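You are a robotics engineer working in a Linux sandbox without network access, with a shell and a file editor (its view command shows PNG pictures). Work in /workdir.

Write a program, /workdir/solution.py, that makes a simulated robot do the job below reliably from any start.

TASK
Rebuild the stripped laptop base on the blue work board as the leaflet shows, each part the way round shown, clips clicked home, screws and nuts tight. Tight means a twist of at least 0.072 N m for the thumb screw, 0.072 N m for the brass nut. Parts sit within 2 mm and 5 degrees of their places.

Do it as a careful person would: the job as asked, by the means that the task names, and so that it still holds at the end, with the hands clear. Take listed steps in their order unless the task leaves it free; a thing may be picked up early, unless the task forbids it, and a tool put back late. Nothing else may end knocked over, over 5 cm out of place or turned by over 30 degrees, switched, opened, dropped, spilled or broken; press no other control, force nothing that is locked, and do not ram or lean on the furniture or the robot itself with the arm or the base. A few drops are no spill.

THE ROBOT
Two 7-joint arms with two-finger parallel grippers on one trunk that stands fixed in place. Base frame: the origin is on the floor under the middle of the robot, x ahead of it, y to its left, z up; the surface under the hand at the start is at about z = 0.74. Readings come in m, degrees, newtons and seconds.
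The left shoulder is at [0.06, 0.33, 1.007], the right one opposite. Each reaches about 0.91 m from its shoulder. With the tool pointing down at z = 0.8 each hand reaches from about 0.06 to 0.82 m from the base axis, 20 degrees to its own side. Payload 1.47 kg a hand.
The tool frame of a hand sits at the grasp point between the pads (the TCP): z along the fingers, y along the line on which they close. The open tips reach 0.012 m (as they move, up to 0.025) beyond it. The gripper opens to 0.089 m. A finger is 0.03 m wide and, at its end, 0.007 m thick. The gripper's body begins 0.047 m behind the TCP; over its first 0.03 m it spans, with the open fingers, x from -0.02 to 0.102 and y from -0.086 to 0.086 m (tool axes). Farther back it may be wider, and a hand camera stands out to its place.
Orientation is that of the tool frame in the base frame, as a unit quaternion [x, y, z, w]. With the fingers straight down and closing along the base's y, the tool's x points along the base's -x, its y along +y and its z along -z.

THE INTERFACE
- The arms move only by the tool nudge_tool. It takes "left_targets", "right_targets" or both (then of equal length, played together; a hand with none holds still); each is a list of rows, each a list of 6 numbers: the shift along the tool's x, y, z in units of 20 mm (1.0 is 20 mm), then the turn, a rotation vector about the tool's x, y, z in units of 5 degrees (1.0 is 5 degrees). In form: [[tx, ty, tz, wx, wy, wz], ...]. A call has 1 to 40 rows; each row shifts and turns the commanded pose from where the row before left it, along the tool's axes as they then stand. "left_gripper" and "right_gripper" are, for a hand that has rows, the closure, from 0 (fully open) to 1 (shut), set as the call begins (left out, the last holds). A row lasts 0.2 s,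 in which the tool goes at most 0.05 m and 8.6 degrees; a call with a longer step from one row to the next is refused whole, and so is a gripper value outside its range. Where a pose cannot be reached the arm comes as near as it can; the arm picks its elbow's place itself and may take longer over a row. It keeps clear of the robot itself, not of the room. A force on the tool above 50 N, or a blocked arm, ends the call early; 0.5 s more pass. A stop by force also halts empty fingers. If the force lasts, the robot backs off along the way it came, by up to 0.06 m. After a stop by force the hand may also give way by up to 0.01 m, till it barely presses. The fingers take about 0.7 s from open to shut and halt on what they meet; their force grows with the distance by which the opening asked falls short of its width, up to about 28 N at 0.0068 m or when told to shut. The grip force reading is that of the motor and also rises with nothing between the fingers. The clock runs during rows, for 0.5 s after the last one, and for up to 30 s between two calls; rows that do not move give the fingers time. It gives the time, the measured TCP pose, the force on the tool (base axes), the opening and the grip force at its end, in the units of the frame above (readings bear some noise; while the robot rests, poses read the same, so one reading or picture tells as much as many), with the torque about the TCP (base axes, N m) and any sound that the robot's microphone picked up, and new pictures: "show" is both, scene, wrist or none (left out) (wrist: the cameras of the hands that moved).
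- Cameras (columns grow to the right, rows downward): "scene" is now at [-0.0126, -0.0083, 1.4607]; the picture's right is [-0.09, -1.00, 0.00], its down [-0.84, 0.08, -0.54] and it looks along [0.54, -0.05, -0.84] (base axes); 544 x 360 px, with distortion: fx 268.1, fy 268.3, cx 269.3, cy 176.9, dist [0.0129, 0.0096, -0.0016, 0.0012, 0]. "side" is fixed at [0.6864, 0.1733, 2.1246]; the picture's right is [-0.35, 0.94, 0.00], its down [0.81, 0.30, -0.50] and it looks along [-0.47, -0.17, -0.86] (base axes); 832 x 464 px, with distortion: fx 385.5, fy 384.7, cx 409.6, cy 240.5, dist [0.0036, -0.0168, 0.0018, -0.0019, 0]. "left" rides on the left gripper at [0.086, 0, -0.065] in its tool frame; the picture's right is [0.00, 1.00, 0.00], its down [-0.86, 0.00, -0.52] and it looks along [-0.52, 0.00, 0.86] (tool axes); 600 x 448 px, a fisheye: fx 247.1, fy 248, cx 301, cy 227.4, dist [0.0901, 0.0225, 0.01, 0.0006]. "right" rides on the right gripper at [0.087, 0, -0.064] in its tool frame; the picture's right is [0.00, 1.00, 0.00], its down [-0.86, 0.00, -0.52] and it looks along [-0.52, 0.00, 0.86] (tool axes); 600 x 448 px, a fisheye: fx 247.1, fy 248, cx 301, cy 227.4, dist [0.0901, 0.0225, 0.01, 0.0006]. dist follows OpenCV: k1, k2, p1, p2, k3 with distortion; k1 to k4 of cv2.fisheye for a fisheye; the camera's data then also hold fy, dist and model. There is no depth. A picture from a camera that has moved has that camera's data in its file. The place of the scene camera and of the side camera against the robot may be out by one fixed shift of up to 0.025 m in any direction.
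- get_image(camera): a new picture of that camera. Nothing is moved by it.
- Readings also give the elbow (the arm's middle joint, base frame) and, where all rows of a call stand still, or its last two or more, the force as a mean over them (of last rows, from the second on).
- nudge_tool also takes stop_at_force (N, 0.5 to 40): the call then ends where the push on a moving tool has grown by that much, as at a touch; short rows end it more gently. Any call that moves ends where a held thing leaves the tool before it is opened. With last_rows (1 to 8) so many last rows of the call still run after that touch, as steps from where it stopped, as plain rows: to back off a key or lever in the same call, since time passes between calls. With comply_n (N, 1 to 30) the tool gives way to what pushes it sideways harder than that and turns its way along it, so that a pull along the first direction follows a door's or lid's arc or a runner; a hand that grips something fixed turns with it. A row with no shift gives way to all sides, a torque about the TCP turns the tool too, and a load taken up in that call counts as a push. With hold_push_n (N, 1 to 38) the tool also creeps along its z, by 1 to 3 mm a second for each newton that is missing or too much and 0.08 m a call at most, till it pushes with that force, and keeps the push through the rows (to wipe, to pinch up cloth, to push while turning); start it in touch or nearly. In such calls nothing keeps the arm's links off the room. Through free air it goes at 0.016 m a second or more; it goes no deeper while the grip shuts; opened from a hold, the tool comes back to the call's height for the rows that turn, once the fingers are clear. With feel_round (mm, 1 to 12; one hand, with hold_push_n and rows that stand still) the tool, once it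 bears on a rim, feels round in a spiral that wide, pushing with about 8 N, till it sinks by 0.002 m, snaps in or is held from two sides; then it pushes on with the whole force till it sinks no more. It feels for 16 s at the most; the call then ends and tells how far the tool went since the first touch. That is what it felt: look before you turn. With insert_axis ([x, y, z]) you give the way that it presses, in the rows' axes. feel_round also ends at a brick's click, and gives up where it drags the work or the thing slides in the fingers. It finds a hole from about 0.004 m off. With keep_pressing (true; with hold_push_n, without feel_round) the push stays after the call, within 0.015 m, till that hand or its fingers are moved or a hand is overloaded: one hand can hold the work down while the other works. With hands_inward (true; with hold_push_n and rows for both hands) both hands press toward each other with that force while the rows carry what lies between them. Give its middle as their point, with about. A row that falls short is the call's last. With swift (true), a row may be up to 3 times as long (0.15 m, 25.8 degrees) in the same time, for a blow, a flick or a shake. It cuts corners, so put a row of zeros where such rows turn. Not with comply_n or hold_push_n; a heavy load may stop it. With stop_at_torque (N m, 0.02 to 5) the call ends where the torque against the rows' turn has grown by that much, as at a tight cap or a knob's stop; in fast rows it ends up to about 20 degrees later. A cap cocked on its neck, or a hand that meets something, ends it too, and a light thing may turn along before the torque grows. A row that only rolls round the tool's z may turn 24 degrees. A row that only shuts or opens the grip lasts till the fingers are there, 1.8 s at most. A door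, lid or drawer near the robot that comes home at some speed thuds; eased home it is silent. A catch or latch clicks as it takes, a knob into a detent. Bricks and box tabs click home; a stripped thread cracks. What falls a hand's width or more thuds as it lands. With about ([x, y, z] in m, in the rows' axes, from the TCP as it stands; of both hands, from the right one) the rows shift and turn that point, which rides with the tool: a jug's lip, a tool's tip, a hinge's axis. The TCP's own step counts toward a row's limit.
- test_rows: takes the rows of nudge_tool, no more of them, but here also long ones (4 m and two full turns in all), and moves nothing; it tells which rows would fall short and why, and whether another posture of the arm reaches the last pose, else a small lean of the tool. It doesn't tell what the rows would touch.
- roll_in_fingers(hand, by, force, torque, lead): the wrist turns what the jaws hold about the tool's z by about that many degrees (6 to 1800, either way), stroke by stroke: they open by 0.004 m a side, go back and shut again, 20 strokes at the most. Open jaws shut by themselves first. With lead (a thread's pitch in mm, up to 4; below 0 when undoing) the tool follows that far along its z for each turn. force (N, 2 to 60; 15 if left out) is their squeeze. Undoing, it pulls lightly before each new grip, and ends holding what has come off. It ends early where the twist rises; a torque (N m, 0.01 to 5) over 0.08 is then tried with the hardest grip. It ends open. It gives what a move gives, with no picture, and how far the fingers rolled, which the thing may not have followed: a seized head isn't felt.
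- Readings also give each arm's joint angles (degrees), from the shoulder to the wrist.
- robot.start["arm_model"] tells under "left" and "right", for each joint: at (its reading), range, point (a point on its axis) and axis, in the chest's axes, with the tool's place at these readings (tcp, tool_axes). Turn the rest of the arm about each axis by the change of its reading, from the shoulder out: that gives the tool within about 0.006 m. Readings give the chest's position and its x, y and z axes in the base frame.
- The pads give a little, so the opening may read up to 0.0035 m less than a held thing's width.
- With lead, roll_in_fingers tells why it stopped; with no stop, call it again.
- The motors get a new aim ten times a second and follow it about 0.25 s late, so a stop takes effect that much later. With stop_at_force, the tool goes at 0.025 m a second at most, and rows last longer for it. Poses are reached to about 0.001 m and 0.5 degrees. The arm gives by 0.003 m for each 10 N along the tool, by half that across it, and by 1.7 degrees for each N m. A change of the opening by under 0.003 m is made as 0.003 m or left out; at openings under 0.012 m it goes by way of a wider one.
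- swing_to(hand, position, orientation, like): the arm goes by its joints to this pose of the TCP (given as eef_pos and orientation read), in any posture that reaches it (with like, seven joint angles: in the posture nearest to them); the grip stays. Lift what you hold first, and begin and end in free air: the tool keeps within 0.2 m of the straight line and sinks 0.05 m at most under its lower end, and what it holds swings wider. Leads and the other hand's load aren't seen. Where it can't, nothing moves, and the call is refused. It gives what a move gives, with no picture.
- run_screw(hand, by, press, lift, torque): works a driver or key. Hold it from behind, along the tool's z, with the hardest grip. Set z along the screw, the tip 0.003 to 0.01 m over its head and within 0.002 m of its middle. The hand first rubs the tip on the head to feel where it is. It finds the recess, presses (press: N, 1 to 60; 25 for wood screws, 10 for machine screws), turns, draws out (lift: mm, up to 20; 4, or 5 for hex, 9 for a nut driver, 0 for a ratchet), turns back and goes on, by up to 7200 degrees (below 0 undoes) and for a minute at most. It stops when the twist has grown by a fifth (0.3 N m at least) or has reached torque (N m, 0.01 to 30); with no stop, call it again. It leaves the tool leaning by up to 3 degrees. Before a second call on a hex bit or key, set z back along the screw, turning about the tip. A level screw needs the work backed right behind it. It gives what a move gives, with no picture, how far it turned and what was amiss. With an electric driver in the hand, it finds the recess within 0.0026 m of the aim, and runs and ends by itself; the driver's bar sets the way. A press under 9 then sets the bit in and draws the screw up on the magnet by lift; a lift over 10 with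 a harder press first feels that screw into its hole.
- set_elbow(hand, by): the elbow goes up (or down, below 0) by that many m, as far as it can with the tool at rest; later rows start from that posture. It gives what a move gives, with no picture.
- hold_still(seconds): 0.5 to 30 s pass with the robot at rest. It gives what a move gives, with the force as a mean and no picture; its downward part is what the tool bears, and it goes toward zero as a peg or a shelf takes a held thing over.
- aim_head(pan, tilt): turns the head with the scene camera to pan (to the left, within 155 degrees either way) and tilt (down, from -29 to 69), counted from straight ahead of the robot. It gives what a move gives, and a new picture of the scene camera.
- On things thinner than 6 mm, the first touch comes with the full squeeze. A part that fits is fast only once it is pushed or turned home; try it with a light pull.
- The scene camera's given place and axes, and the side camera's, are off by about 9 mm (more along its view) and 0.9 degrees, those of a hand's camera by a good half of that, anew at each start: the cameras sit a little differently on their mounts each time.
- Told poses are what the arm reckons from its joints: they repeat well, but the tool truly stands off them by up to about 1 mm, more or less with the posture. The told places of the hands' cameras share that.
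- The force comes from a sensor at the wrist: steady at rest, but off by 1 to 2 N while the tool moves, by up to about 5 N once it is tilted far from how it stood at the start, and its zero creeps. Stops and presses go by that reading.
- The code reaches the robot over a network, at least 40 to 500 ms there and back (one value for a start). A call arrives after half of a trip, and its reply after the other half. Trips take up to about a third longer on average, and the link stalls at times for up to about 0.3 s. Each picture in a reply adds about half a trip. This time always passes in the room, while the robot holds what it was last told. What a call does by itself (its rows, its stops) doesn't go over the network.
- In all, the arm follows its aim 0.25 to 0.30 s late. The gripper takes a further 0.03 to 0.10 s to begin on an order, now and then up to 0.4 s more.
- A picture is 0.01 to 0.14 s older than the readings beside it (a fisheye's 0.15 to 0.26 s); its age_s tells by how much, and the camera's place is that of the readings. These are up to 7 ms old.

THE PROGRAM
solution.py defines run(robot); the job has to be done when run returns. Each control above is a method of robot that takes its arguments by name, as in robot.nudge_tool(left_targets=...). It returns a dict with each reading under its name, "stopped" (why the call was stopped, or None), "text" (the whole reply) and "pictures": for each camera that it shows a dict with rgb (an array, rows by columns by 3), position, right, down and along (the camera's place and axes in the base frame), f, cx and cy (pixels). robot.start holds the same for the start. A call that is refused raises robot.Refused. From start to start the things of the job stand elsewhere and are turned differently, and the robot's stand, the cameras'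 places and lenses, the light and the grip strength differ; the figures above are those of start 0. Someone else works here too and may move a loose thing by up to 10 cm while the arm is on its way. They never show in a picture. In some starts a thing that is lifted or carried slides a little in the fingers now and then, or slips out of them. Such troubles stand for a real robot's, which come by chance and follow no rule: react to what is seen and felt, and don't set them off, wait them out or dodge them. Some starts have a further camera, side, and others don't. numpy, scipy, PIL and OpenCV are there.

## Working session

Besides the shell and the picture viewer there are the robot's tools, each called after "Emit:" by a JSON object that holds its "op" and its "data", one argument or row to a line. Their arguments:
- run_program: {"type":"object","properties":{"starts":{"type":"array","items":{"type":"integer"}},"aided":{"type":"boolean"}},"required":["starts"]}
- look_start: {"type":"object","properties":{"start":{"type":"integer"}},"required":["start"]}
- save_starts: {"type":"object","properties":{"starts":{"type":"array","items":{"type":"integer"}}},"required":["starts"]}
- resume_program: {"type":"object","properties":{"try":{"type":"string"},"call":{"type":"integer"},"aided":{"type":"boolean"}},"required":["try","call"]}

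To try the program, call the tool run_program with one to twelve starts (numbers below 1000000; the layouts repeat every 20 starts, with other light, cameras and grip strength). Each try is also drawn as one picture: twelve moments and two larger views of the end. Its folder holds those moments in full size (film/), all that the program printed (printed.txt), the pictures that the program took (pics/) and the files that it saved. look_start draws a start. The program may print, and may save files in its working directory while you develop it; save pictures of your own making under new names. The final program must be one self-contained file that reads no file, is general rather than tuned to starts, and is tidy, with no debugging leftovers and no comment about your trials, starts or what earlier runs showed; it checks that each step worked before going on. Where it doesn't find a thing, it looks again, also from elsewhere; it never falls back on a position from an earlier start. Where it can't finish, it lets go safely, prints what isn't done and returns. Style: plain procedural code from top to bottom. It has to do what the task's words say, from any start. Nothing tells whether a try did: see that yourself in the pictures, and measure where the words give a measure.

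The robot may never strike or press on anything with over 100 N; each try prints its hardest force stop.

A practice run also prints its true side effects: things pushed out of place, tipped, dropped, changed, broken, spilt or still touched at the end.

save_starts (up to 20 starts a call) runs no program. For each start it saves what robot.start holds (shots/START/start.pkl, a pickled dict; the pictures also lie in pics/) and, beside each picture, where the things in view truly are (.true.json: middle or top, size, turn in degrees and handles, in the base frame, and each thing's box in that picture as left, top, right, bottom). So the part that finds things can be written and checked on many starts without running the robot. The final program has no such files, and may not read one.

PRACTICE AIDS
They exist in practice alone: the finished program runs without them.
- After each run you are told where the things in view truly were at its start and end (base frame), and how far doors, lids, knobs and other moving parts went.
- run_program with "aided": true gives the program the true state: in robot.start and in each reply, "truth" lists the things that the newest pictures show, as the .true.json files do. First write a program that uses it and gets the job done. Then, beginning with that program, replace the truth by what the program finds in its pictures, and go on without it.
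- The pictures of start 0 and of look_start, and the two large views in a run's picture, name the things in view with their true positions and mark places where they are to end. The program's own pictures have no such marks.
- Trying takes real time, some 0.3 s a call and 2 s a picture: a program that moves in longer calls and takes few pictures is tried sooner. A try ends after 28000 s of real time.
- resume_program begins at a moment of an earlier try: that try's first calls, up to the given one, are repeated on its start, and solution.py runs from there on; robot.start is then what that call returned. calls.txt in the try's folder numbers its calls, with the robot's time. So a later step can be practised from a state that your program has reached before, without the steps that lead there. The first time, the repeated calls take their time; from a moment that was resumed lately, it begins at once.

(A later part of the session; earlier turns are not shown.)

```bash
cd /workdir/dev; cat p1_geom.py p2_models.py p4_robot.py
```

```text
"""Rebuilds the stripped laptop base, part by part, in the order of the leaflet."""
import itertools
import math
import re

import cv2
import numpy as np
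from scipy.optimize import least_squares
from scipy.spatial.transform import Rotation

# Lengths are in mm and angles in degrees; metres appear only in the talk with the robot.
# A pose is a 4 x 4 matrix. A part's own frame has its origin under the part's middle and
# the axes that the laptop base has when the part is fitted: x to the back, y to the left.


# ---------------------------------------------------------------- poses and cameras

def shift(x=0.0, y=0.0, z=0.0):
    pose = np.eye(4)
    pose[:3, 3] = x, y, z
    return pose


def spin(vector):
    pose = np.eye(4)
    pose[:3, :3] = Rotation.from_rotvec(vector, degrees=True).as_matrix()
    return pose


def turn(axis, angle):
    return spin(np.eye(3)["xyz".index(axis)] * angle)


def inverse(pose):
    return np.linalg.inv(pose)


def carry(pose, points):
    return np.asarray(points, float) @ pose[:3, :3].T + pose[:3, 3]


def unit(vectors):
    return vectors / (np.linalg.norm(vectors, axis=-1, keepdims=True) + 1e-12)


def rotation_of(pose):
    return Rotation.from_matrix(pose[:3, :3]).as_rotvec(degrees=True)


def yaw_of(pose):
    return math.degrees(math.atan2(pose[1, 0] - pose[0, 1], pose[0, 0] + pose[1, 1]))


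def tilt_of(pose):
    return math.degrees(math.acos(np.clip(pose[2, 2], -1, 1)))


def close(first, second, distance, angle):
    off = inverse(first) @ second
    return np.linalg.norm(off[:3, 3]) <= distance and np.linalg.norm(rotation_of(off)) <= angle


def frame(origin, z, x):
    """A pose with its z along a direction and its x as near as can be to another."""
    pose = shift(*origin)
    y = unit(np.cross(z, x))
    pose[:3, :3] = np.array([np.cross(y, unit(z)), y, unit(z)]).T
    return pose


def wrap(angle, period=360.0):
    return (angle + period / 2) % period - period / 2


def project(view, points):
    """Pixels at which a view shows points that are given in the robot's frame."""
    q = (np.asarray(points, float) - view["pose"][:3, 3]) @ view["pose"][:3, :3]
    k = view["dist"]
    if view["model"] == "fisheye":
        radius = np.hypot(q[..., 0], q[..., 1]) + 1e-9
        angle = np.arctan2(radius, q[..., 2])
        a2 = angle * angle
        scale = angle * (1 + a2 * (k[0] + a2 * (k[1] + a2 * (k[2] + a2 * k[3])))) / radius
    else:
        depth = np.maximum(q[..., 2], 1e-3)
        r2 = np.minimum((q[..., 0] ** 2 + q[..., 1] ** 2) / depth ** 2, 4.0)
        scale = (1 + r2 * (k[0] + r2 * k[1])) / depth
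    return np.stack([q[..., 0] * scale * view["f"] + view["cx"], q[..., 1] * scale * view["fy"] + view["cy"]], -1)


def sample(image, pixels):
    pixels = pixels.astype(np.float32)
    return cv2.remap(image, pixels[..., 0], pixels[..., 1], cv2.INTER_LINEAR, borderMode=cv2.BORDER_REPLICATE)


# ---------------------------------------------------------------- shapes of the things

def prism(ring, z0, z1, top, side=None, place=np.eye(4)):
    """A convex solid: an anticlockwise outline raised from z0 to z1. With z0 == z1 it is a print."""
    ring = np.array(ring, float)
    count = len(ring)
    along = unit(np.roll(ring, -1, 0) - ring)
    normals = np.r_[np.c_[along[:, 1], -along[:, 0], np.zeros(count)], [[0, 0, 1], [0, 0, -1]]]
    printed = z0 == z1
    upper = carry(place, np.c_[ring, np.full(count, z1 + 0.02 * printed)])
    lower = carry(place, np.c_[ring, np.full(count, z0)])
    normals = normals @ place[:3, :3].T
    edges = []
    for i in range(count):
        j = (i + 1) % count
        edges.append((upper[i], upper[j], normals[-2], normals[-2] if printed else normals[i], True))
        if not printed:
            edges.append((lower[i], lower[j], normals[-1], normals[i], True))
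            edges.append((lower[j], upper[j], normals[i], normals[j], normals[i] @ normals[j] < 0.6))
    corners = np.r_[upper, lower]
    middle = (corners.min(0) + corners.max(0)) / 2
    return {"normals": normals, "limits": np.sum(normals * np.r_[upper, upper[:1], lower[:1]], 1),
            "colours": [side or top] * count + [top, side or top], "edges": edges, "corners": corners,
            "middle": middle, "radius": np.linalg.norm(corners - middle, axis=1).max(), "printed": printed}


def arc(x, y, radius, first, last, count):
    angles = np.radians(np.linspace(first, last, count))
    return list(zip(x + radius * np.cos(angles), y + radius * np.sin(angles)))


def box(x0, x1, y0, y1, z0, z1, top, side=None, corner=0.0):
    ring = [(x1, y1), (x0, y1), (x0, y0), (x1, y0)]
    if corner:
        inset = [(x1 - corner, y1 - corner), (x0 + corner, y1 - corner), (x0 + corner, y0 + corner), (x1 - corner, y0 + corner)]
        ring = [p for i, (x, y) in enumerate(inset) for p in arc(x, y, corner, 90 * i, 90 * i + 90, 4)]
    return prism(ring, z0, z1, top, side)


def disc(x, y, radius, z0, z1, top, side=None, place=np.eye(4)):
    count = 24 if radius > 3 else 12
    return prism(arc(x, y, radius * (1 + 3.3 / count ** 2), 0, 360 - 360 / count, count), z0, z1, top, side, place)


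def oval(half_length, radius, z, colour):
    return prism(arc(0, half_length - radius, radius, 0, 180, 9) + arc(0, radius - half_length, radius, 180, 360, 9), z, z, colour)


def pipe(points, z, radius, colour):
    solids = []
    for (x0, y0), (x1, y1) in zip(points, points[1:]):
        place = shift(x0, y0, z) @ turn("z", math.degrees(math.atan2(y1 - y0, x1 - x0))) @ turn("y", 90)
        solids.append(disc(0, 0, radius, -0.4, math.hypot(x1 - x0, y1 - y0) + 0.4, colour, place=place))
    return solids


def guides(x0, x1, y0, y1, z0, z1, leg, colour):
    """Four angles round the corners of a rectangle."""
    solids = []
    for x, inward_x in ((x0, 1), (x1, -1)):
        for y, inward_y in ((y0, 1), (y1, -1)):
            for length_x, length_y in ((leg, 0), (0, leg)):
                solids.append(box(*sorted([x - 2 * inward_x, x + length_x * inward_x]),
                                  *sorted([y - 2 * inward_y, y + length_y * inward_y]), z0, z1, colour))
    return solids


SHAPES = {
    "base": [
        box(-105, 105, -150, 150, -3, 0, "shell"),
        box(55, 97, -62, 130, 0, 0, "panel"), box(42, 94, -130, -78, 0, 0, "panel"),
        box(-76, 38, -145, 34.5, 0, 0, "panel"), box(-68, 22, 47, 113.5, 0, 0, "panel"),
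        box(-57, 13, 98, 104, 0, 1.6, "black"), box(-57, 13, 56, 62, 0, 1.6, "black"),
        box(17.5, 20.5, 65, 95, 0, 5.5, "any"), box(28, 42, 80, 90, 0, 4.4, "plastic"),
        box(-55, 5, 141, 145.5, 0, 4.4, "plastic"), box(27, 45.7, 128.2, 149, 0, 4.3, "any"),
        *[disc(x, y, 4, 0, 4.4, "plastic") for x, y in ((35, 98), (35, 72), (1, 128), (-51, 128))],
        *[disc(x, y, 3.4, 0, 7, "plastic") for x, y in ((28, -138), (6, -20), (-46, -20), (-54, -100), (-8, -92))],
        *[disc(x, y, 4.9, 0, 7, "plastic") for x, y in ((28, 22), (-64, -138))],
        *[disc(x, y, 2, 0, 13, "any") for x, y in ((28, 22), (-64, -138))],
        *[disc(-90, y, 2.2, 0, 9, "any") for y in (130, 70, -70, -130)],
        *[box(x - 4.4, x + 4.4, y - 4.4, y + 4.4, 0, 7, "brass", "plastic", 1.5) for x, y in ((28, -66), (-64, 22))],
        *guides(52, 100, -66.5, 134.5, 0, 6.8, 16, "plastic"), *guides(39.7, 96.3, -132.3, -75.7, 0, 5.2, 10, "plastic"),
        *guides(-61.4, 17.4, 52.6, 107.4, 0, 5.5, 10, "plastic"),
        *[box(x0, x1, y, y + 2.7, 0, 11.4, "shell") for x0, x1, y in ((48.5, 105, 147.3), (-105, -64, 147.3), (0, 105, -150), (-105, -47, -150))],
        box(102.3, 105, -150, -67, 0, 11.4, "shell"), box(95, 105, 140, 150, 0, 14.3, "shell"), box(95, 105, -150, -145, 0, 14.3, "shell"),
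        *[box(*sorted([x * x0, x * 113.5]), *sorted([y * y0, y * 158.5]), -3, 3.5, "shell")
          for x in (1, -1) for y in (1, -1) for x0, y0 in ((106, 120.5), (75, 151))]],
    "fan": [
        prism(arc(10, 10, 18, 0, 90, 8) + [(-28, 28), (-28, -28), (28, -28)], 0, 10, "casing", "black"),
        disc(-1, 1, 16.7, 10, 10, "black"),
        box(-39, -28, -8, 8, 0, 3, "cream")],
    "speaker": [
        box(-8, 8, -24, 24, 0, 13, "charcoal", "black", corner=2),
        box(-6, 6, 24, 35, 0, 4.5, "blue"), box(-6, 6, -35, -24, 0, 4.5, "blue"),
        disc(0, 29.7, 2.3, 4.5, 4.5, "hole"), disc(0, -29.7, 2.3, 4.5, 4.5, "hole"),
        oval(15.4, 5.6, 13.2, "trim"), oval(12.9, 3.9, 13.21, "charcoal")],
    "drive": [
        box(-39, 39, -27, 27, 0, 8, "white", "black", corner=2),
        box(23, 33, -22, 22, 8, 8, "blue"),
        box(35, 39, -13, 13, 8, 8, "gold")],
    "switch card": [
        box(-8, 8, -18, 18, 0, 2, "orange", corner=2),
        box(-7, 7, -7, 7, 2, 9, "steel"),
        disc(0, 0, 4, 9, 9, "black"),
        disc(0, 13, 1.75, 2, 2, "hole"), disc(0, -13, 1.75, 2, 2, "hole")],
    "port card": [
        box(-32, 32, -11, 11, 0, 1.6, "red", corner=2),
        box(3, 17, -3, 11, 1.6, 8.6, "steel"), box(-17, -3, -3, 11, 1.6, 8.6, "steel"),
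        disc(26, -6, 1.8, 1.6, 1.6, "hole"), disc(-26, -6, 1.8, 1.6, 1.6, "hole")],
    "jack": [
        box(-7, 7, -8, 8, 0, 13, "black"),
        box(-7, 7, 2.2, 8, 13, 13, "orange"),
        box(-5, -1, -7.8, -4.4, 13, 13, "red"),
        disc(0, 6.5, 4.6, 8, 8, "orange", place=turn("z", 180) @ turn("x", 90)),
        disc(0, 6.5, 2.6, 8.01, 8.01, "hole", place=turn("z", 180) @ turn("x", 90))],
    "mainboard": [
        box(-54, 54, -88, 88, 0, 1.6, "green", corner=3),
        *[disc(x, y, 5.2, 1.6, 1.6, "ring") for x, y in ((46, 80), (-46, 80), (46, -8), (-46, -80))],
        box(13, 35, 8, 68, 1.6, 4.6, "bed"), box(-39, -17, 8, 68, 1.6, 4.6, "bed"),
        box(39.8, 43.6, 11, 65, 1.6, 5.1, "cream"), box(-12.4, -8.6, 11, 65, 1.6, 5.1, "cream"),
        box(-10, 30, -54, -14, 1.6, 4.8, "cream"),
        box(-44.5, -23.5, -38, -14, 1.6, 4.6, "bed"),
        disc(-32, -59, 10, 1.6, 3.6, "bed"), box(-38, -26, -61, -57, 3.6, 3.6, "gold"),
        box(35.4, 44, -48.6, -19.6, 1.6, 8.6, "plastic"),
        box(7, 15, -88, -74, 1.6, 7.6, "steel"), box(-10, 5, -88, -74, 1.6, 8.6, "steel"), box(-28, -13, -88, -74, 1.6, 13.6, "steel"),
        *[disc(10, y, 3, 1.6, 8, "brass") for y in (-6, -62)], *[disc(10, y, 1.4, 8, 13, "steel") for y in (-6, -62)],
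        *guides(8.7, 39.3, 3.7, 72.3, 1.6, 6.6, 7, "steel"), *guides(-43.3, -12.7, 3.7, 72.3, 1.6, 6.6, 7, "steel"),
        *guides(-47.8, -20.2, -41.3, -10.7, 1.6, 6.5, 6, "steel")],
    "screw": [
        disc(0, 0, 6.15, -9.6, -1.8, "any", "knurl", turn("x", 180)), disc(0, 0, 3.5, 0, 1.8, "knurl"), disc(0, 0, 1.45, -5.2, 0, "thread")],
    "processor": [
        prism([(17.5, 17.5), (-11.5, 17.5), (-17.5, 11.5), (-17.5, -17.5), (17.5, -17.5)], 0, 1.5, "green"),
        prism([(-6.5, 17.5), (-11.5, 17.5), (-17.5, 11.5), (-17.5, 6.5)], 1.5, 1.5, "gold"),
        box(-11, 12.6, -12.6, 11, 1.5, 2.7, "white", corner=1.5)],
    "heat sink": [
        box(-16.7, 16.7, -19.7, 19.7, 0, 2, "copper", corner=1),
        box(-6, 6, 19.7, 34, 0, 1.6, "steel"), box(-6, 6, -34, -19.7, 0, 1.6, "steel"),
        disc(0, 28, 1.9, 1.6, 1.6, "hole"), disc(0, -28, 1.9, 1.6, 1.6, "hole"),
        box(51, 100, -52.3, -42, -17, 1.5, "fins"),
        *pipe([(-13, 0), (16, 0), (28, -2.5), (35, -9), (38, -19), (39, -33), (43, -43), (54, -47), (100, -47)], 4.8, 2.9, "copper")],
    "nut": [
        disc(0, 0, 6.25, 1.2, 10, "brass", "dull brass"), disc(0, 0, 6.3, -1.5, -1.15, "brass", "dull brass", turn("x", 180)),
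        disc(0, 0, 4.4, -1.2, 0, "brass", "dull brass", turn("x", 180)),
        disc(0, 0, 1.6, 10, 10, "hole"), disc(0, 0, 1.6, 0, 0, "hole", place=turn("x", 180))],
    "memory": [
        box(-15, 15, -34, 34, 0, 3, "green"),
        box(11, 15, -31.5, 9, 3, 3, "gold"), box(11, 15, 13, 32, 3, 3, "gold"),
        *[box(-12.4, 6.5, y - 6.5, y + 6.5, 3, 4.2, "black") for y in (-24, -8, 8, 24)]],
    "cell": [disc(0, 0, 10, 0, 3.2, "white", "steel")],
    "radio card": [
        box(-13.5, 13.5, -15, 15, 0, 1.4, "blue"),
        box(9.5, 13.5, -13.5, 13.5, 1.4, 1.4, "any"),
        box(-10, 7, -12, 12, 1.4, 2.9, "white")],
    "battery": [
        box(-24, 24, -100, 100, 0, 18, "black", corner=1),
        box(-18.1, 18.1, -22, 78.3, 18, 18, "white"), box(-18.1, 18.1, 78.3, 92.2, 18, 18, "red"),
        box(-24, -17, -76, -54, 18, 18, "gold")],
    "board": [box(-200, 140, -440, 440, -11, -3, "board", "hole")],
    "pad": [box(-11, 11, -13, 13, 0, 17, "pink")],
    "sticker": [box(-6.5, 6.5, -45, 45, 0, 0.1, "cream")],
    "foam": [
        box(-11, 11, -45, 45, 0, 9, "pink"),
        disc(0, 25, 1.7, 9, 9, "hole"), disc(0, -25, 1.7, 9, 9, "hole")],
}


# The ways in which a thing can lie, if there are more than one.
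LIES = {
    "speaker": [np.eye(4), turn("y", 25), turn("y", 90)],
    "jack": [np.eye(4), turn("y", 90), turn("y", -90), turn("x", 90), turn("x", -90), turn("y", 180)],
    "nut": [np.eye(4), turn("y", 90)],
    "screw": [turn("y", 90), turn("x", 180)],
    "heat sink": [np.eye(4), spin([-4, -9, 0])],
}

ROUND = ("screw", "nut", "cell")
SMALL = ("screw", "nut", "jack", "speaker")

# The turn about its own upright axis after which a thing looks the same again, if less than a full turn.
PERIODS = {"switch card": 180, "foam": 180, "sticker": 180}

# Turns after which a thing looks much the same, so that they have to be tried out.
QUARTERS = [turn("z", angle) for angle in (90, 180, 270)]
LOOKALIKES = {
    "fan": QUARTERS, "processor": QUARTERS, "radio card": QUARTERS, "switch card": [], "cell": [],
    "heat sink": [spin([8, 0, 0]), spin([-8, 0, 0]), spin([0, 8, 0]), spin([0, -8, 0])],
    "speaker": [turn("y", angle) for angle in (25, -25, 90, -90, 180)],
    "jack": [spin(vector) for vector in Rotation.create_group("O").as_rotvec(degrees=True)],
    "screw": [turn("z", angle) @ turn("y", 90) for angle in range(0, 360, 30)] + [turn("x", 180)],
    "nut": [turn("z", angle) @ turn("y", 90) for angle in range(0, 360, 30)] + [np.eye(4)],
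}

# What turns a nut upside down in its place.
UPENDED = shift(0, 0, 10) @ turn("x", 180)


def corners_of(solids, pose=np.eye(4)):
    return carry(pose, np.concatenate([solid["corners"] for solid in solids]))


def middle_of(name, pose):
    return carry(pose, SHAPES[name][0]["middle"])


def solids_of(thing):
    return thing.get("solids") or SHAPES[thing["name"]]


# ---------------------------------------------------------------- moving the hands

HANDS = ("left", "right")
DOWN = np.diag([-1.0, 1.0, -1.0, 1.0])
FULL_GAP = 88.8
REACH = 712.0

world = {}


def ask(control, **arguments):
    """Makes a call and keeps its readings. A call that is refused counts as stopped."""
    try:
        reply = getattr(world["robot"], control)(**arguments)
    except world["robot"].Refused as refusal:
        reply = {**world["robot"].hold_still(seconds=0.5), "stopped": "refused", "text": f"stopped: {refusal}"}
    world["readings"].update(reply)
    world["snapped"] |= bool(re.search("heard:.*(snap|click)", reply["text"]))
    world["aims"].pop(arguments.get("hand"), None)
    return reply


def side_of(hand):
    return 1 if hand == "left" else -1


def other_hand(hand):
    return HANDS[1 - HANDS.index(hand)]


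def reading(hand, name):
    return np.array(world["readings"][f"{hand}_{name}"], float)


def tool_pose(hand):
    pose = shift(*1000 * reading(hand, "eef_pos"))
    pose[:3, :3] = Rotation.from_quat(reading(hand, "orientation")).as_matrix()
    return pose


def gap_of(hand):
    return 1000 * float(reading(hand, "finger_gap"))


def tip_length(gap):
    """How far the fingertips reach beyond the tool's point; they swing on an arc as they close."""
    return math.sqrt(54.5 ** 2 - (gap / 2 - 8.5) ** 2) - 29


def fingers(gap, margin=0.0):
    """The two fingers as solids in the tool's frame: pad, backing and link."""
    solids = []
    for half_width, inner, outer, behind, length in ((15, 0, 7, 0, 40), (11, 7, 14, 17, 43), (20, 3, 48, 45, 50)):
        end = tip_length(gap) - behind + margin
        for side in (1, -1):
            y0, y1 = sorted([side * (gap / 2 + inner - margin), side * (gap / 2 + outer + margin)])
            solids.append(box(-half_width - margin, half_width + margin, y0, y1, end - length, end, "black"))
    return solids


def from_shoulder(hand, point):
    """Distance and bearing of a point from a hand's shoulder, seen from above."""
    x, y = np.array(point[:2]) - 1000 * np.array(world["readings"]["arm_model"][hand]["point"][0][:2])
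    return math.hypot(x, y), math.degrees(math.atan2(y, x))


def wrist_angle(hand, pose):
    """The turn of the wrist that a pose needs, from 0 to 360; the wrist cannot pass from one end to the other."""
    return (yaw_of(pose @ DOWN) - from_shoulder(hand, pose[:3, 3])[1]) % 360


def present_wrist_angle(hand):
    joint = reading(hand, "joint angles")[6]
    by_joint = 180 + side_of(hand) * joint
    return by_joint + wrap(wrist_angle(hand, tool_pose(hand)) - by_joint)


def upright(hand, point, wrist):
    """The tool pointing down at a point, with the wrist at the given angle."""
    return shift(*point) @ turn("z", wrist + from_shoulder(hand, point)[1]) @ DOWN


def aim_of(hand):
    """The pose that the motors aim at. Rows count from it, and the tool stands within a millimetre of it."""
    return world["aims"].get(hand, tool_pose(hand))


def aim_after(hand, poses, text):
    """Where the motors aim after a call that was to go through these poses."""
    tool, aim = tool_pose(hand), poses[-1]
    if "row's line" in text:
        row = min(int(re.search(r"stopped in row (\d+)", text)[1]), len(poses) - 1)
        way = unit((poses[row] - poses[row - 1])[:3, 3])
        aim = shift(*way * (way @ (tool - poses[row])[:3, 3])) @ poses[row]
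        return aim if close(aim, tool, 2, 2) else tool
    if "stopped" in text or "out of reach" in text:
        return tool
    if np.linalg.norm(reading(hand, "force")) > 3 or not close(poses[-3:][0], aim, 10, 4):
        return aim if close(aim, tool, 6, 4) else tool
    off = inverse(aim) @ tool
    return aim @ shift(*0.25 * off[:3, 3]) @ spin(0.25 * rotation_of(off)) if close(aim, tool, 1.4, 1.5) else tool


def play(poses, **options):
    """One call: each hand goes from its aim, the first of its poses, through the others, one row for each."""
    for hand, mine in poses.items():
        steps = [inverse(before) @ after for before, after in zip(mine, mine[1:])]
        options[f"{hand}_targets"] = [np.round(np.r_[step[:3, 3] / 20, rotation_of(step) / 5], 6).tolist() for step in steps]
    reply = ask("nudge_tool", **options)
    for hand, mine in poses.items():
        world["aims"][hand] = tool_pose(hand) if "hold_push_n" in options else aim_after(hand, mine, reply["text"])
    return reply


def poses_through(hand, stops, stride):
    """Poses a row apart that lead from a hand's aim through the given stops, turning the way that its wrist allows."""
    poses, wrist = [aim_of(hand)], present_wrist_angle(hand)
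    for stop in stops:
        start = poses[-1]
        yaws = [yaw_of(pose @ DOWN) for pose in (start, stop)]
        leans = [rotation_of(turn("z", -yaw) @ pose @ DOWN) for yaw, pose in zip(yaws, (start, stop))]
        sweep = from_shoulder(hand, stop[:3, 3])[1] - from_shoulder(hand, start[:3, 3])[1]
        twist = wrap(yaws[1] - yaws[0])
        if abs(wrist + twist - sweep - 180) > max(192, abs(wrist - 180) + 8):
            twist -= math.copysign(360, wrist + twist - sweep - 180)
        wrist += twist - sweep
        way = stop[:3, 3] - start[:3, 3]
        count = math.ceil(max(np.linalg.norm(way) / stride, math.hypot(twist, np.linalg.norm(leans[1] - leans[0])) / 8.2, 1))
        for share in np.arange(1, count + 1) / count:
            poses.append(shift(*start[:3, 3] + share * way) @ turn("z", yaws[0] + share * twist)
                         @ spin(leans[0] + share * (leans[1] - leans[0])) @ DOWN)
    return poses


def closure(gap):
    return float(np.clip(1 - gap / FULL_GAP, 0, 1))


def move(paths, gaps=None, stride=45.0, rest=0, **options):
    """Takes each hand through its list of stops, then rests for some rows. Returns the last reply."""
    poses = {hand: poses_through(hand, stops, stride) for hand, stops in paths.items()}
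    count = max(len(mine) for mine in poses.values()) + rest
    poses = {hand: mine + mine[-1:] * (count - len(mine)) for hand, mine in poses.items()}
    options.update({f"{hand}_gripper": closure(gap) for hand, gap in (gaps or {}).items()})
    for first in range(0, count - 1, 40):
        reply = play({hand: mine[first:first + 41] for hand, mine in poses.items()}, **options)
        if reply["stopped"] or "out of reach" in reply["text"]:
            break
    return reply


def stay(hand, rows, **options):
    return play({hand: [aim_of(hand)] * (rows + 1)}, **options)


def set_gap(hand, gap):
    return stay(hand, 1, **{f"{hand}_gripper": closure(gap)})


def advance(hand, pose, force, stride=2.0):
    """Goes toward a pose till it meets a force. Returns how far short of the pose it ended."""
    move({hand: [pose]}, stride=stride, stop_at_force=force)
    return float((pose[:3, 3] - tool_pose(hand)[:3, 3]) @ pose[:3, 2])


def withdraw(hand, distance, rest=0):
    move({hand: [aim_of(hand) @ shift(0, 0, -distance)]}, stride=8, rest=rest)


def pushed(hand, pose, depth):
    """The aim that presses straight down from a pose; under load the arm also gives outward, away from its shoulder."""
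    outward = turn("z", from_shoulder(hand, pose[:3, 3])[1])[:3, 0]
    return shift(*-depth * (0.5 * outward + [0, 0, 1])) @ pose


def roll(hand, point, wrist, gap, **options):
    """Sets the fingers, then turns the upright tool at a point till the wrist stands at an angle."""
    first = present_wrist_angle(hand)
    poses = [upright(hand, point, angle) for angle in np.linspace(first, wrist, 2 + int(abs(wrist - first) / 23))]
    return play({hand: [aim_of(hand)] * 2 + poses}, **{f"{hand}_gripper": closure(gap)}, **options)


def wound_up(hand):
    """Whether the shoulder's joints have turned far against each other, which brings them near their ends."""
    joints = reading(hand, "joint angles")
    return max(abs(joints[0] - 10), abs(joints[2])) > 100


def swing(hand, pose):
    """Goes by the joints to a pose in free air, with the elbow above the line from shoulder to hand."""
    side = side_of(hand)
    like = [-side * from_shoulder(hand, pose[:3, 3])[1], 5, 0, 110, 0, 65, side * (wrist_angle(hand, pose) - 180)]
    orientation = Rotation.from_matrix(pose[:3, :3]).as_quat().tolist()
    if ask("swing_to", hand=hand, position=(pose[:3, 3] / 1000).tolist(), orientation=orientation, like=like)["stopped"] == "refused":
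        move({hand: [pose]})
```

```bash
cd /workdir/dev; cat devhead.py mkrun.py e_run.py z_run.py lg.sh data.py ed.py
```

```text
import pickle, time, traceback, zlib, base64
np.set_printoptions(precision=2, suppress=True, linewidth=200)
DEV = {"calls": 0, "pics": 0, "t0": time.time(), "keys": set()}
def show(x):
    if isinstance(x, np.ndarray) and x.shape == (4, 4): return f"[{x[:3,3]} r{rotation_of(x).round(1)}]"
    if isinstance(x, (float, np.floating)): return f"{x:.2f}"
    return str(x)
def note(*items):
    with open("log.txt", "a") as f: f.write(f"{DEV['calls']:4d} p{DEV['pics']:03d} {world['readings']['time']:6.1f} " + " ".join(show(x) for x in items) + "\n")
_ask = ask
def ask(control, **arguments):
    DEV["calls"] += 1
    if time.time() - DEV["t0"] > LIMIT: note("TIME LIMIT"); raise TimeoutError("dev time limit")
    reply = _ask(control, **arguments)
    with open("replies.txt", "a") as f: f.write(f"#{DEV['calls']} {control} { {k: (len(v) if 'targets' in k else v) for k, v in arguments.items()} }\n{reply['text']}\n")
    if "truth" in reply: DEV["truth"] = reply["truth"]
    odd = [l for l in reply["text"].splitlines() if not l.startswith(("time", "left_", "right_", "chest", "head pan", "left joints", "right joints", "taken")) and "as much as was asked" not in l and l.strip()]
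    if odd and control != "get_image": note("   !!", control, " | ".join(odd)[:300])
    return reply
_look = look
def look(camera):
    view = _look(camera)
    DEV["pics"] += 1
    keep = {k: v for k, v in view.items() if k not in ("picture", "tones", "usual")}
    keep["png"] = cv2.imencode(".png", view["picture"].astype(np.uint8))[1]
    keep["things"] = world.get("things"); keep["truth"] = DEV.pop("truth", None); DEV["last"] = keep["truth"]; keep["gap"] = gap_of(camera) if camera in HANDS else 0
    pickle.dump(keep, open(f"p{DEV['pics']:03d}.pkl", "wb"))
    return view
def save_state(tag):
    pickle.dump({**{k: v for k, v in world.items() if k not in ("robot", "rays", "readings")}, "dev": dict(DEV), "arm_model": world["readings"]["arm_model"]}, open(f"state_{tag}.pkl", "wb"))
    note("STATE", tag, "real", round(time.time() - DEV["t0"]))
def begin(robot, state=None):
    world.update(robot=robot, readings=dict(robot.start), mounts={}, rays={}, aims={}, failed=[], snapped=False)
    if state:
        state = pickle.loads(zlib.decompress(base64.b64decode(state)))
        DEV.update(state.pop("dev"), t0=time.time()); world["readings"].setdefault("arm_model", state.pop("arm_model")); world.update(state)
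def layout(robot):
    return min(range(20), key=lambda i: np.abs(np.array(LEFT0[i]) - robot.start["left_eef_pos"][:2]).sum() + np.abs(np.array(RIGHT0[i]) - robot.start["right_eef_pos"][:2]).sum())
LEFT0=[[0.4585, 0.0592], [0.443, 0.1347], [0.4449, 0.1281], [0.3911, 0.2476], [0.4453, 0.123], [0.4014, 0.2306], [0.4541, 0.4521], [0.3797, 0.2662], [0.4179, 0.3115], [0.4389, 0.1459], [0.4365, 0.153], [0.4457, 0.1246], [0.5137, 0.3527], [0.3791, 0.0994], [0.4695, 0.2282], [0.4174, 0.1999], [0.4487, 0.1146], [0.4032, 0.2276], [0.4194, 0.1954], [0.3621, 0.1504]]
RIGHT0=[[0.4277, -0.3881], [0.3568, -0.1607], [0.3937, -0.2439], [0.3893, -0.0488], [0.4071, -0.2205], [0.431, -0.1688], [0.4607, -0.0426], [0.4325, -0.1648], [0.3814, -0.0894], [0.396, -0.2402], [0.4288, -0.1741], [0.4361, -0.1571], [0.4603, -0.0446], [0.4003, -0.2313], [0.4591, -0.1857], [0.4308, -0.1716], [0.4291, -0.3414], [0.4617, -0.1922], [0.4502, -0.1084], [0.537, -0.2983]]
TRUE_NAMES = {'speaker':'laptop speaker','mainboard':'laptop mainboard'}
def true_place(name, pose):
    things = DEV.get("last") or []
    things = things["things"] if isinstance(things, dict) else things
    near = [t for t in things if name in t["name"] and "base" not in t["name"]]
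    if not near: return ""
    t = min(near, key=lambda t: math.dist(np.array(t["centre"]) * 1000, pose[:3, 3]))
    o = OFFS[world["layout"]]
    return f"TRUE {np.array(t['centre']) * 1000 - [490 + o[0], -80 + o[1], 751]} yaw {t.get('yaw')} tilt {t.get('tilt')}"
OFFS={0:(0,0),1:(-50,100),11:(-50,100),2:(100,50),3:(100,200),4:(-50,150),5:(50,150),8:(50,150),12:(50,150),6:(0,200),18:(0,200),7:(100,150),9:(50,50),10:(100,100),15:(100,100),17:(100,100),13:(-50,0),14:(50,100),16:(100,0),19:(0,50)}
"""python mkrun.py 'plan dict or ALL' [states: L=path ...] -> e_run.py   (L f: fresh start with a saved stock)"""
import sys,pickle,zlib,base64
plans=sys.argv[1]; states={}; limit=int(sys.argv.pop(2))
if plans=='ALL': plans='{L: list(range(19)) for L in range(20)}'
for a in sys.argv[2:]:
    L,p=a.split('='); st=pickle.load(open('/workdir/runs/'+p,'rb'))
    st['dev']={k:st['dev'][k] for k in ('calls','pics')}
    if 'stock' in p and L.endswith('f'): st['dev']={'calls':0,'pics':0}; st['fresh']=True; [t.update(misses=0) for t in st['things']]; st['aims']={}
    states[int(L.rstrip('f'))]=base64.b64encode(zlib.compress(pickle.dumps(st))).decode()
open('/workdir/dev/e_run.py','w').write(f"""STATES={states!r}
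LIMIT={limit}
PLANS={plans}
def run(robot):
    L = list(STATES)[0] if len(PLANS) == 1 and STATES else layout(robot)
    begin(robot, STATES.get(L)); world["layout"] = L
    try:
        if L not in STATES:
            if not take_stock(): print("NO STOCK"); return
            save_state("stock")
        elif world.pop("fresh", None):
            for hand in HANDS: swing(hand, parking_pose(hand, 180 - 140 * side_of(hand), 200))
        for i in PLANS[L]:
            if isinstance(i, str): exec(i); continue
            note("STEP", i, STEPS[i][0]); ok = do_step(STEPS[i]); save_state(i)
            if not ok: print("FAILED", i, STEPS[i][0]); note("FAILED", i)
            if not ok and i in (7, 10, 11): break
        for hand in HANDS: park(hand)
        note("END")
    except Exception:
        traceback.print_exc()
""")
STATES={}
LIMIT=2700
PLANS={0:[7,8,9],12:[7,10,11,12,13],13:[7,8,9],4:[7,10,11,12,13],9:[6,7,10,11,12,13],2:[1,2,7,14,15],5:[7,14,15,16,17,18],8:[6,7,10,11],14:[0,6,7,8],15:[1,2,7,14,15,16,17],1:[7,8,9],3:[7,10,11,14,15,16,17]}
def run(robot):
    L = list(STATES)[0] if len(PLANS) == 1 and STATES else layout(robot)
    begin(robot, STATES.get(L)); world["layout"] = L
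    try:
        if L not in STATES:
            if not take_stock(): print("NO STOCK"); return
            save_state("stock")
        elif world.pop("fresh", None):
            for hand in HANDS: swing(hand, parking_pose(hand, 180 - 140 * side_of(hand), 200))
        for i in PLANS[L]:
            if isinstance(i, str): exec(i); continue
            note("STEP", i, STEPS[i][0]); ok = do_step(STEPS[i]); save_state(i)
            if not ok: print("FAILED", i, STEPS[i][0]); note("FAILED", i)
            if not ok and i in (7, 10, 11): break
        for hand in HANDS: park(hand)
        note("END")
    except Exception:
        traceback.print_exc()
def run(robot):
    world.update(robot=robot, readings=dict(robot.start), mounts={}, rays={}, aims={}, failed=[], snapped=False)
    steps = list(STEPS)
    if take_stock():
        while steps and do_step(steps[0]):
            steps.pop(0)
    if "board" in world:
        for hand in HANDS:
            park(hand)
    print("Not done: " + ", ".join(step[0] for step in steps) if steps else "All parts are fitted.")
# lg.sh RUN STEP [max lines] [width] [extra exclude]
awk -v s="STEP $2 " 'index($0,s){p=1} p{print} p&&/STATE/{exit}' /workdir/runs/$1/log.txt | grep -v -E "examined|elbow|${5:-zzzz}" | sed -E 's/ +/ /g; s/\[ /[/g; s/ \]/]/g; s/^ //; s/nudge_tool //; s/hand out of reach, approached as far as the arm can/OOR/; s/\(1 is at the shoulder\)//; s/the commanded pose is.*//; s/tool went since the first touch/went/' | head -n ${3:-40} | cut -c1-${4:-170}
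import sys,glob,pickle,time,json,re; sys.path.insert(0,'/workdir/dev')
import core
from core import *
import view as V
np.set_printoptions(precision=2,suppress=True,linewidth=170)
O={0:(0,0),1:(-50,100),11:(-50,100),2:(100,50),3:(100,200),4:(-50,150),5:(50,150),8:(50,150),12:(50,150),6:(0,200),18:(0,200),7:(100,150),9:(50,50),10:(100,100),15:(100,100),17:(100,100),13:(-50,0),14:(50,100),16:(100,0),19:(0,50)}
def true_base(s): return shift(490+O[s%20][0],-80+O[s%20][1],751)
def begin(start):
    world.clear(); world.update(readings=dict(start),mounts={},rays={},aims={},failed=[],snapped=False)
def load(run,pat='v*.pkl'):
    out=[]
    for f in sorted(glob.glob(f'/workdir/runs/{run}/{pat}')):
        p,r=pickle.load(open(f,'rb')); world['readings'].update(r); n=f.split('/')[-1][:-4]
        v=make_view(n.split('_')[-1],p); v['name']=n; v['rgb']=p['rgb']; out.append(v)
    return out
def overlay(view,items,c,size,N=300,g=0.75):
    p=dict(view,rgb=view['picture'].astype(np.uint8),position=view['pose'][:3,3]/1000,right=view['pose'][:3,0],down=view['pose'][:3,1],along=view['pose'][:3,2])
    c=np.array(c)/1000; size/=1000
    im=V.fv(p,c,size,size/N,g); o,ex,ey,n=V.facing(p,c,size,size/N); d=c-p['position']; d/=np.linalg.norm(d)
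    for solids,pose in items:
        pts=carry(pose,outline(solids,pose,view)[0])/1000
        r=pts-p['position']; q=p['position']+r*((c-p['position'])@d/(r@d))[:,None]-o
        for u,v in zip(q@ex/(ex@ex),q@ey/(ey@ey)):
            if 0<=u<n-1 and 0<=v<n-1: im[int(v+.5),int(u+.5)]=(255,0,255)
    return im
NAMES={'laptop speaker':'speaker','red port card':'port card','orange switch card':'switch card','laptop mainboard':'mainboard','socket processor':'processor','laptop heat sink':'heat sink','laptop fan':'fan','power jack':'jack','small drive':'drive','thumb screw':'screw','brass nut':'nut','laptop memory':'memory','radio card':'radio card','clock cell':'cell','long battery':'battery'}
def truth(s):
    out=[]
    for f in glob.glob(f'/workdir/shots/{s%20}/pics/*.true.json'):
        for t in json.load(open(f))['things']:
            n=[v for k,v in NAMES.items() if k in t['name'] or t['name'].endswith(v)]
            if n and not any(o[0]==n[0] and math.dist(o[1],np.array(t['centre'])*1000)<3 for o in out): out.append((n[0],np.array(t['centre'])*1000,t.get('yaw'),t.get('tilt')))
    return out
def box_middle(name,pose):
    c=corners_of(SHAPES[name]); return carry(pose,(c.min(0)+c.max(0))/2)
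def survey008(s):
    M=pickle.load(open('/workdir/dev/mounts008.pkl','rb')); run=f'008_start{s}'; begin(pickle.load(open(f'/workdir/runs/{run}/start.pkl','rb')))
    for h in HANDS: world['mounts'][h]=M[s,h][0]
    return load(run),M[s,'left'][1]
def pic(run,n):
    k=pickle.load(open(f'/workdir/runs/{run}/p{n:03d}.pkl','rb')); rgb=cv2.imdecode(k['png'],1)
    v=dict(k,picture=rgb.astype(np.float32),rgb=rgb,name=f'p{n}'); v['tones']=tones_of(v['picture'])
    world.setdefault('rays',{})
    if v['camera'] not in world['rays']: world['rays'][v['camera']]=lines_of_sight(v)
    return v
def raw(run,ns,cols=2,scale=1.0,g=0.75,crop=None):
    ims=[]
    for n in ns:
        r,n=(n if isinstance(n,tuple) else (run,n))
        im=V.gam(pic(r,n)['rgb'],g)
        if crop: im=im[crop[1]:crop[3],crop[0]:crop[2]]
        im=cv2.resize(im,None,fx=scale,fy=scale,interpolation=cv2.INTER_CUBIC); cv2.putText(im,f'{r} p{n}',(5,15),0,0.5,(255,255,0)); ims.append(im)
    V.sheet(ims,cols)
def setw(run,v):
    st=pickle.load(open(f'/workdir/runs/{run}/state_stock.pkl','rb'))
    world.update(board=st['board'],things=list(v['things'] or st['things']),mounts=st['mounts'],readings={'arm_model':st['arm_model']})
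    world['base']=[t for t in world['things'] if t['name']=='base'][0]
def logl(run): return open(f'/workdir/runs/{run}/log.txt').read().splitlines()
import re
def sub(f,a,b):
    s=open(f).read(); assert s.count(a)==1,(f,s.count(a),a[:60]); open(f,'w').write(s.replace(a,b))
def fun(f,name,new):
    s=open(f).read(); i=s.index(f'\ndef {name}(')+1; m=re.search(r'\n\n\n(?=\S)',s[i:]); j=i+m.start() if m else len(s.rstrip())
    open(f,'w').write(s[:i]+new.strip('\n')+s[j:] if new else s[:i]+s[j+3:])
```

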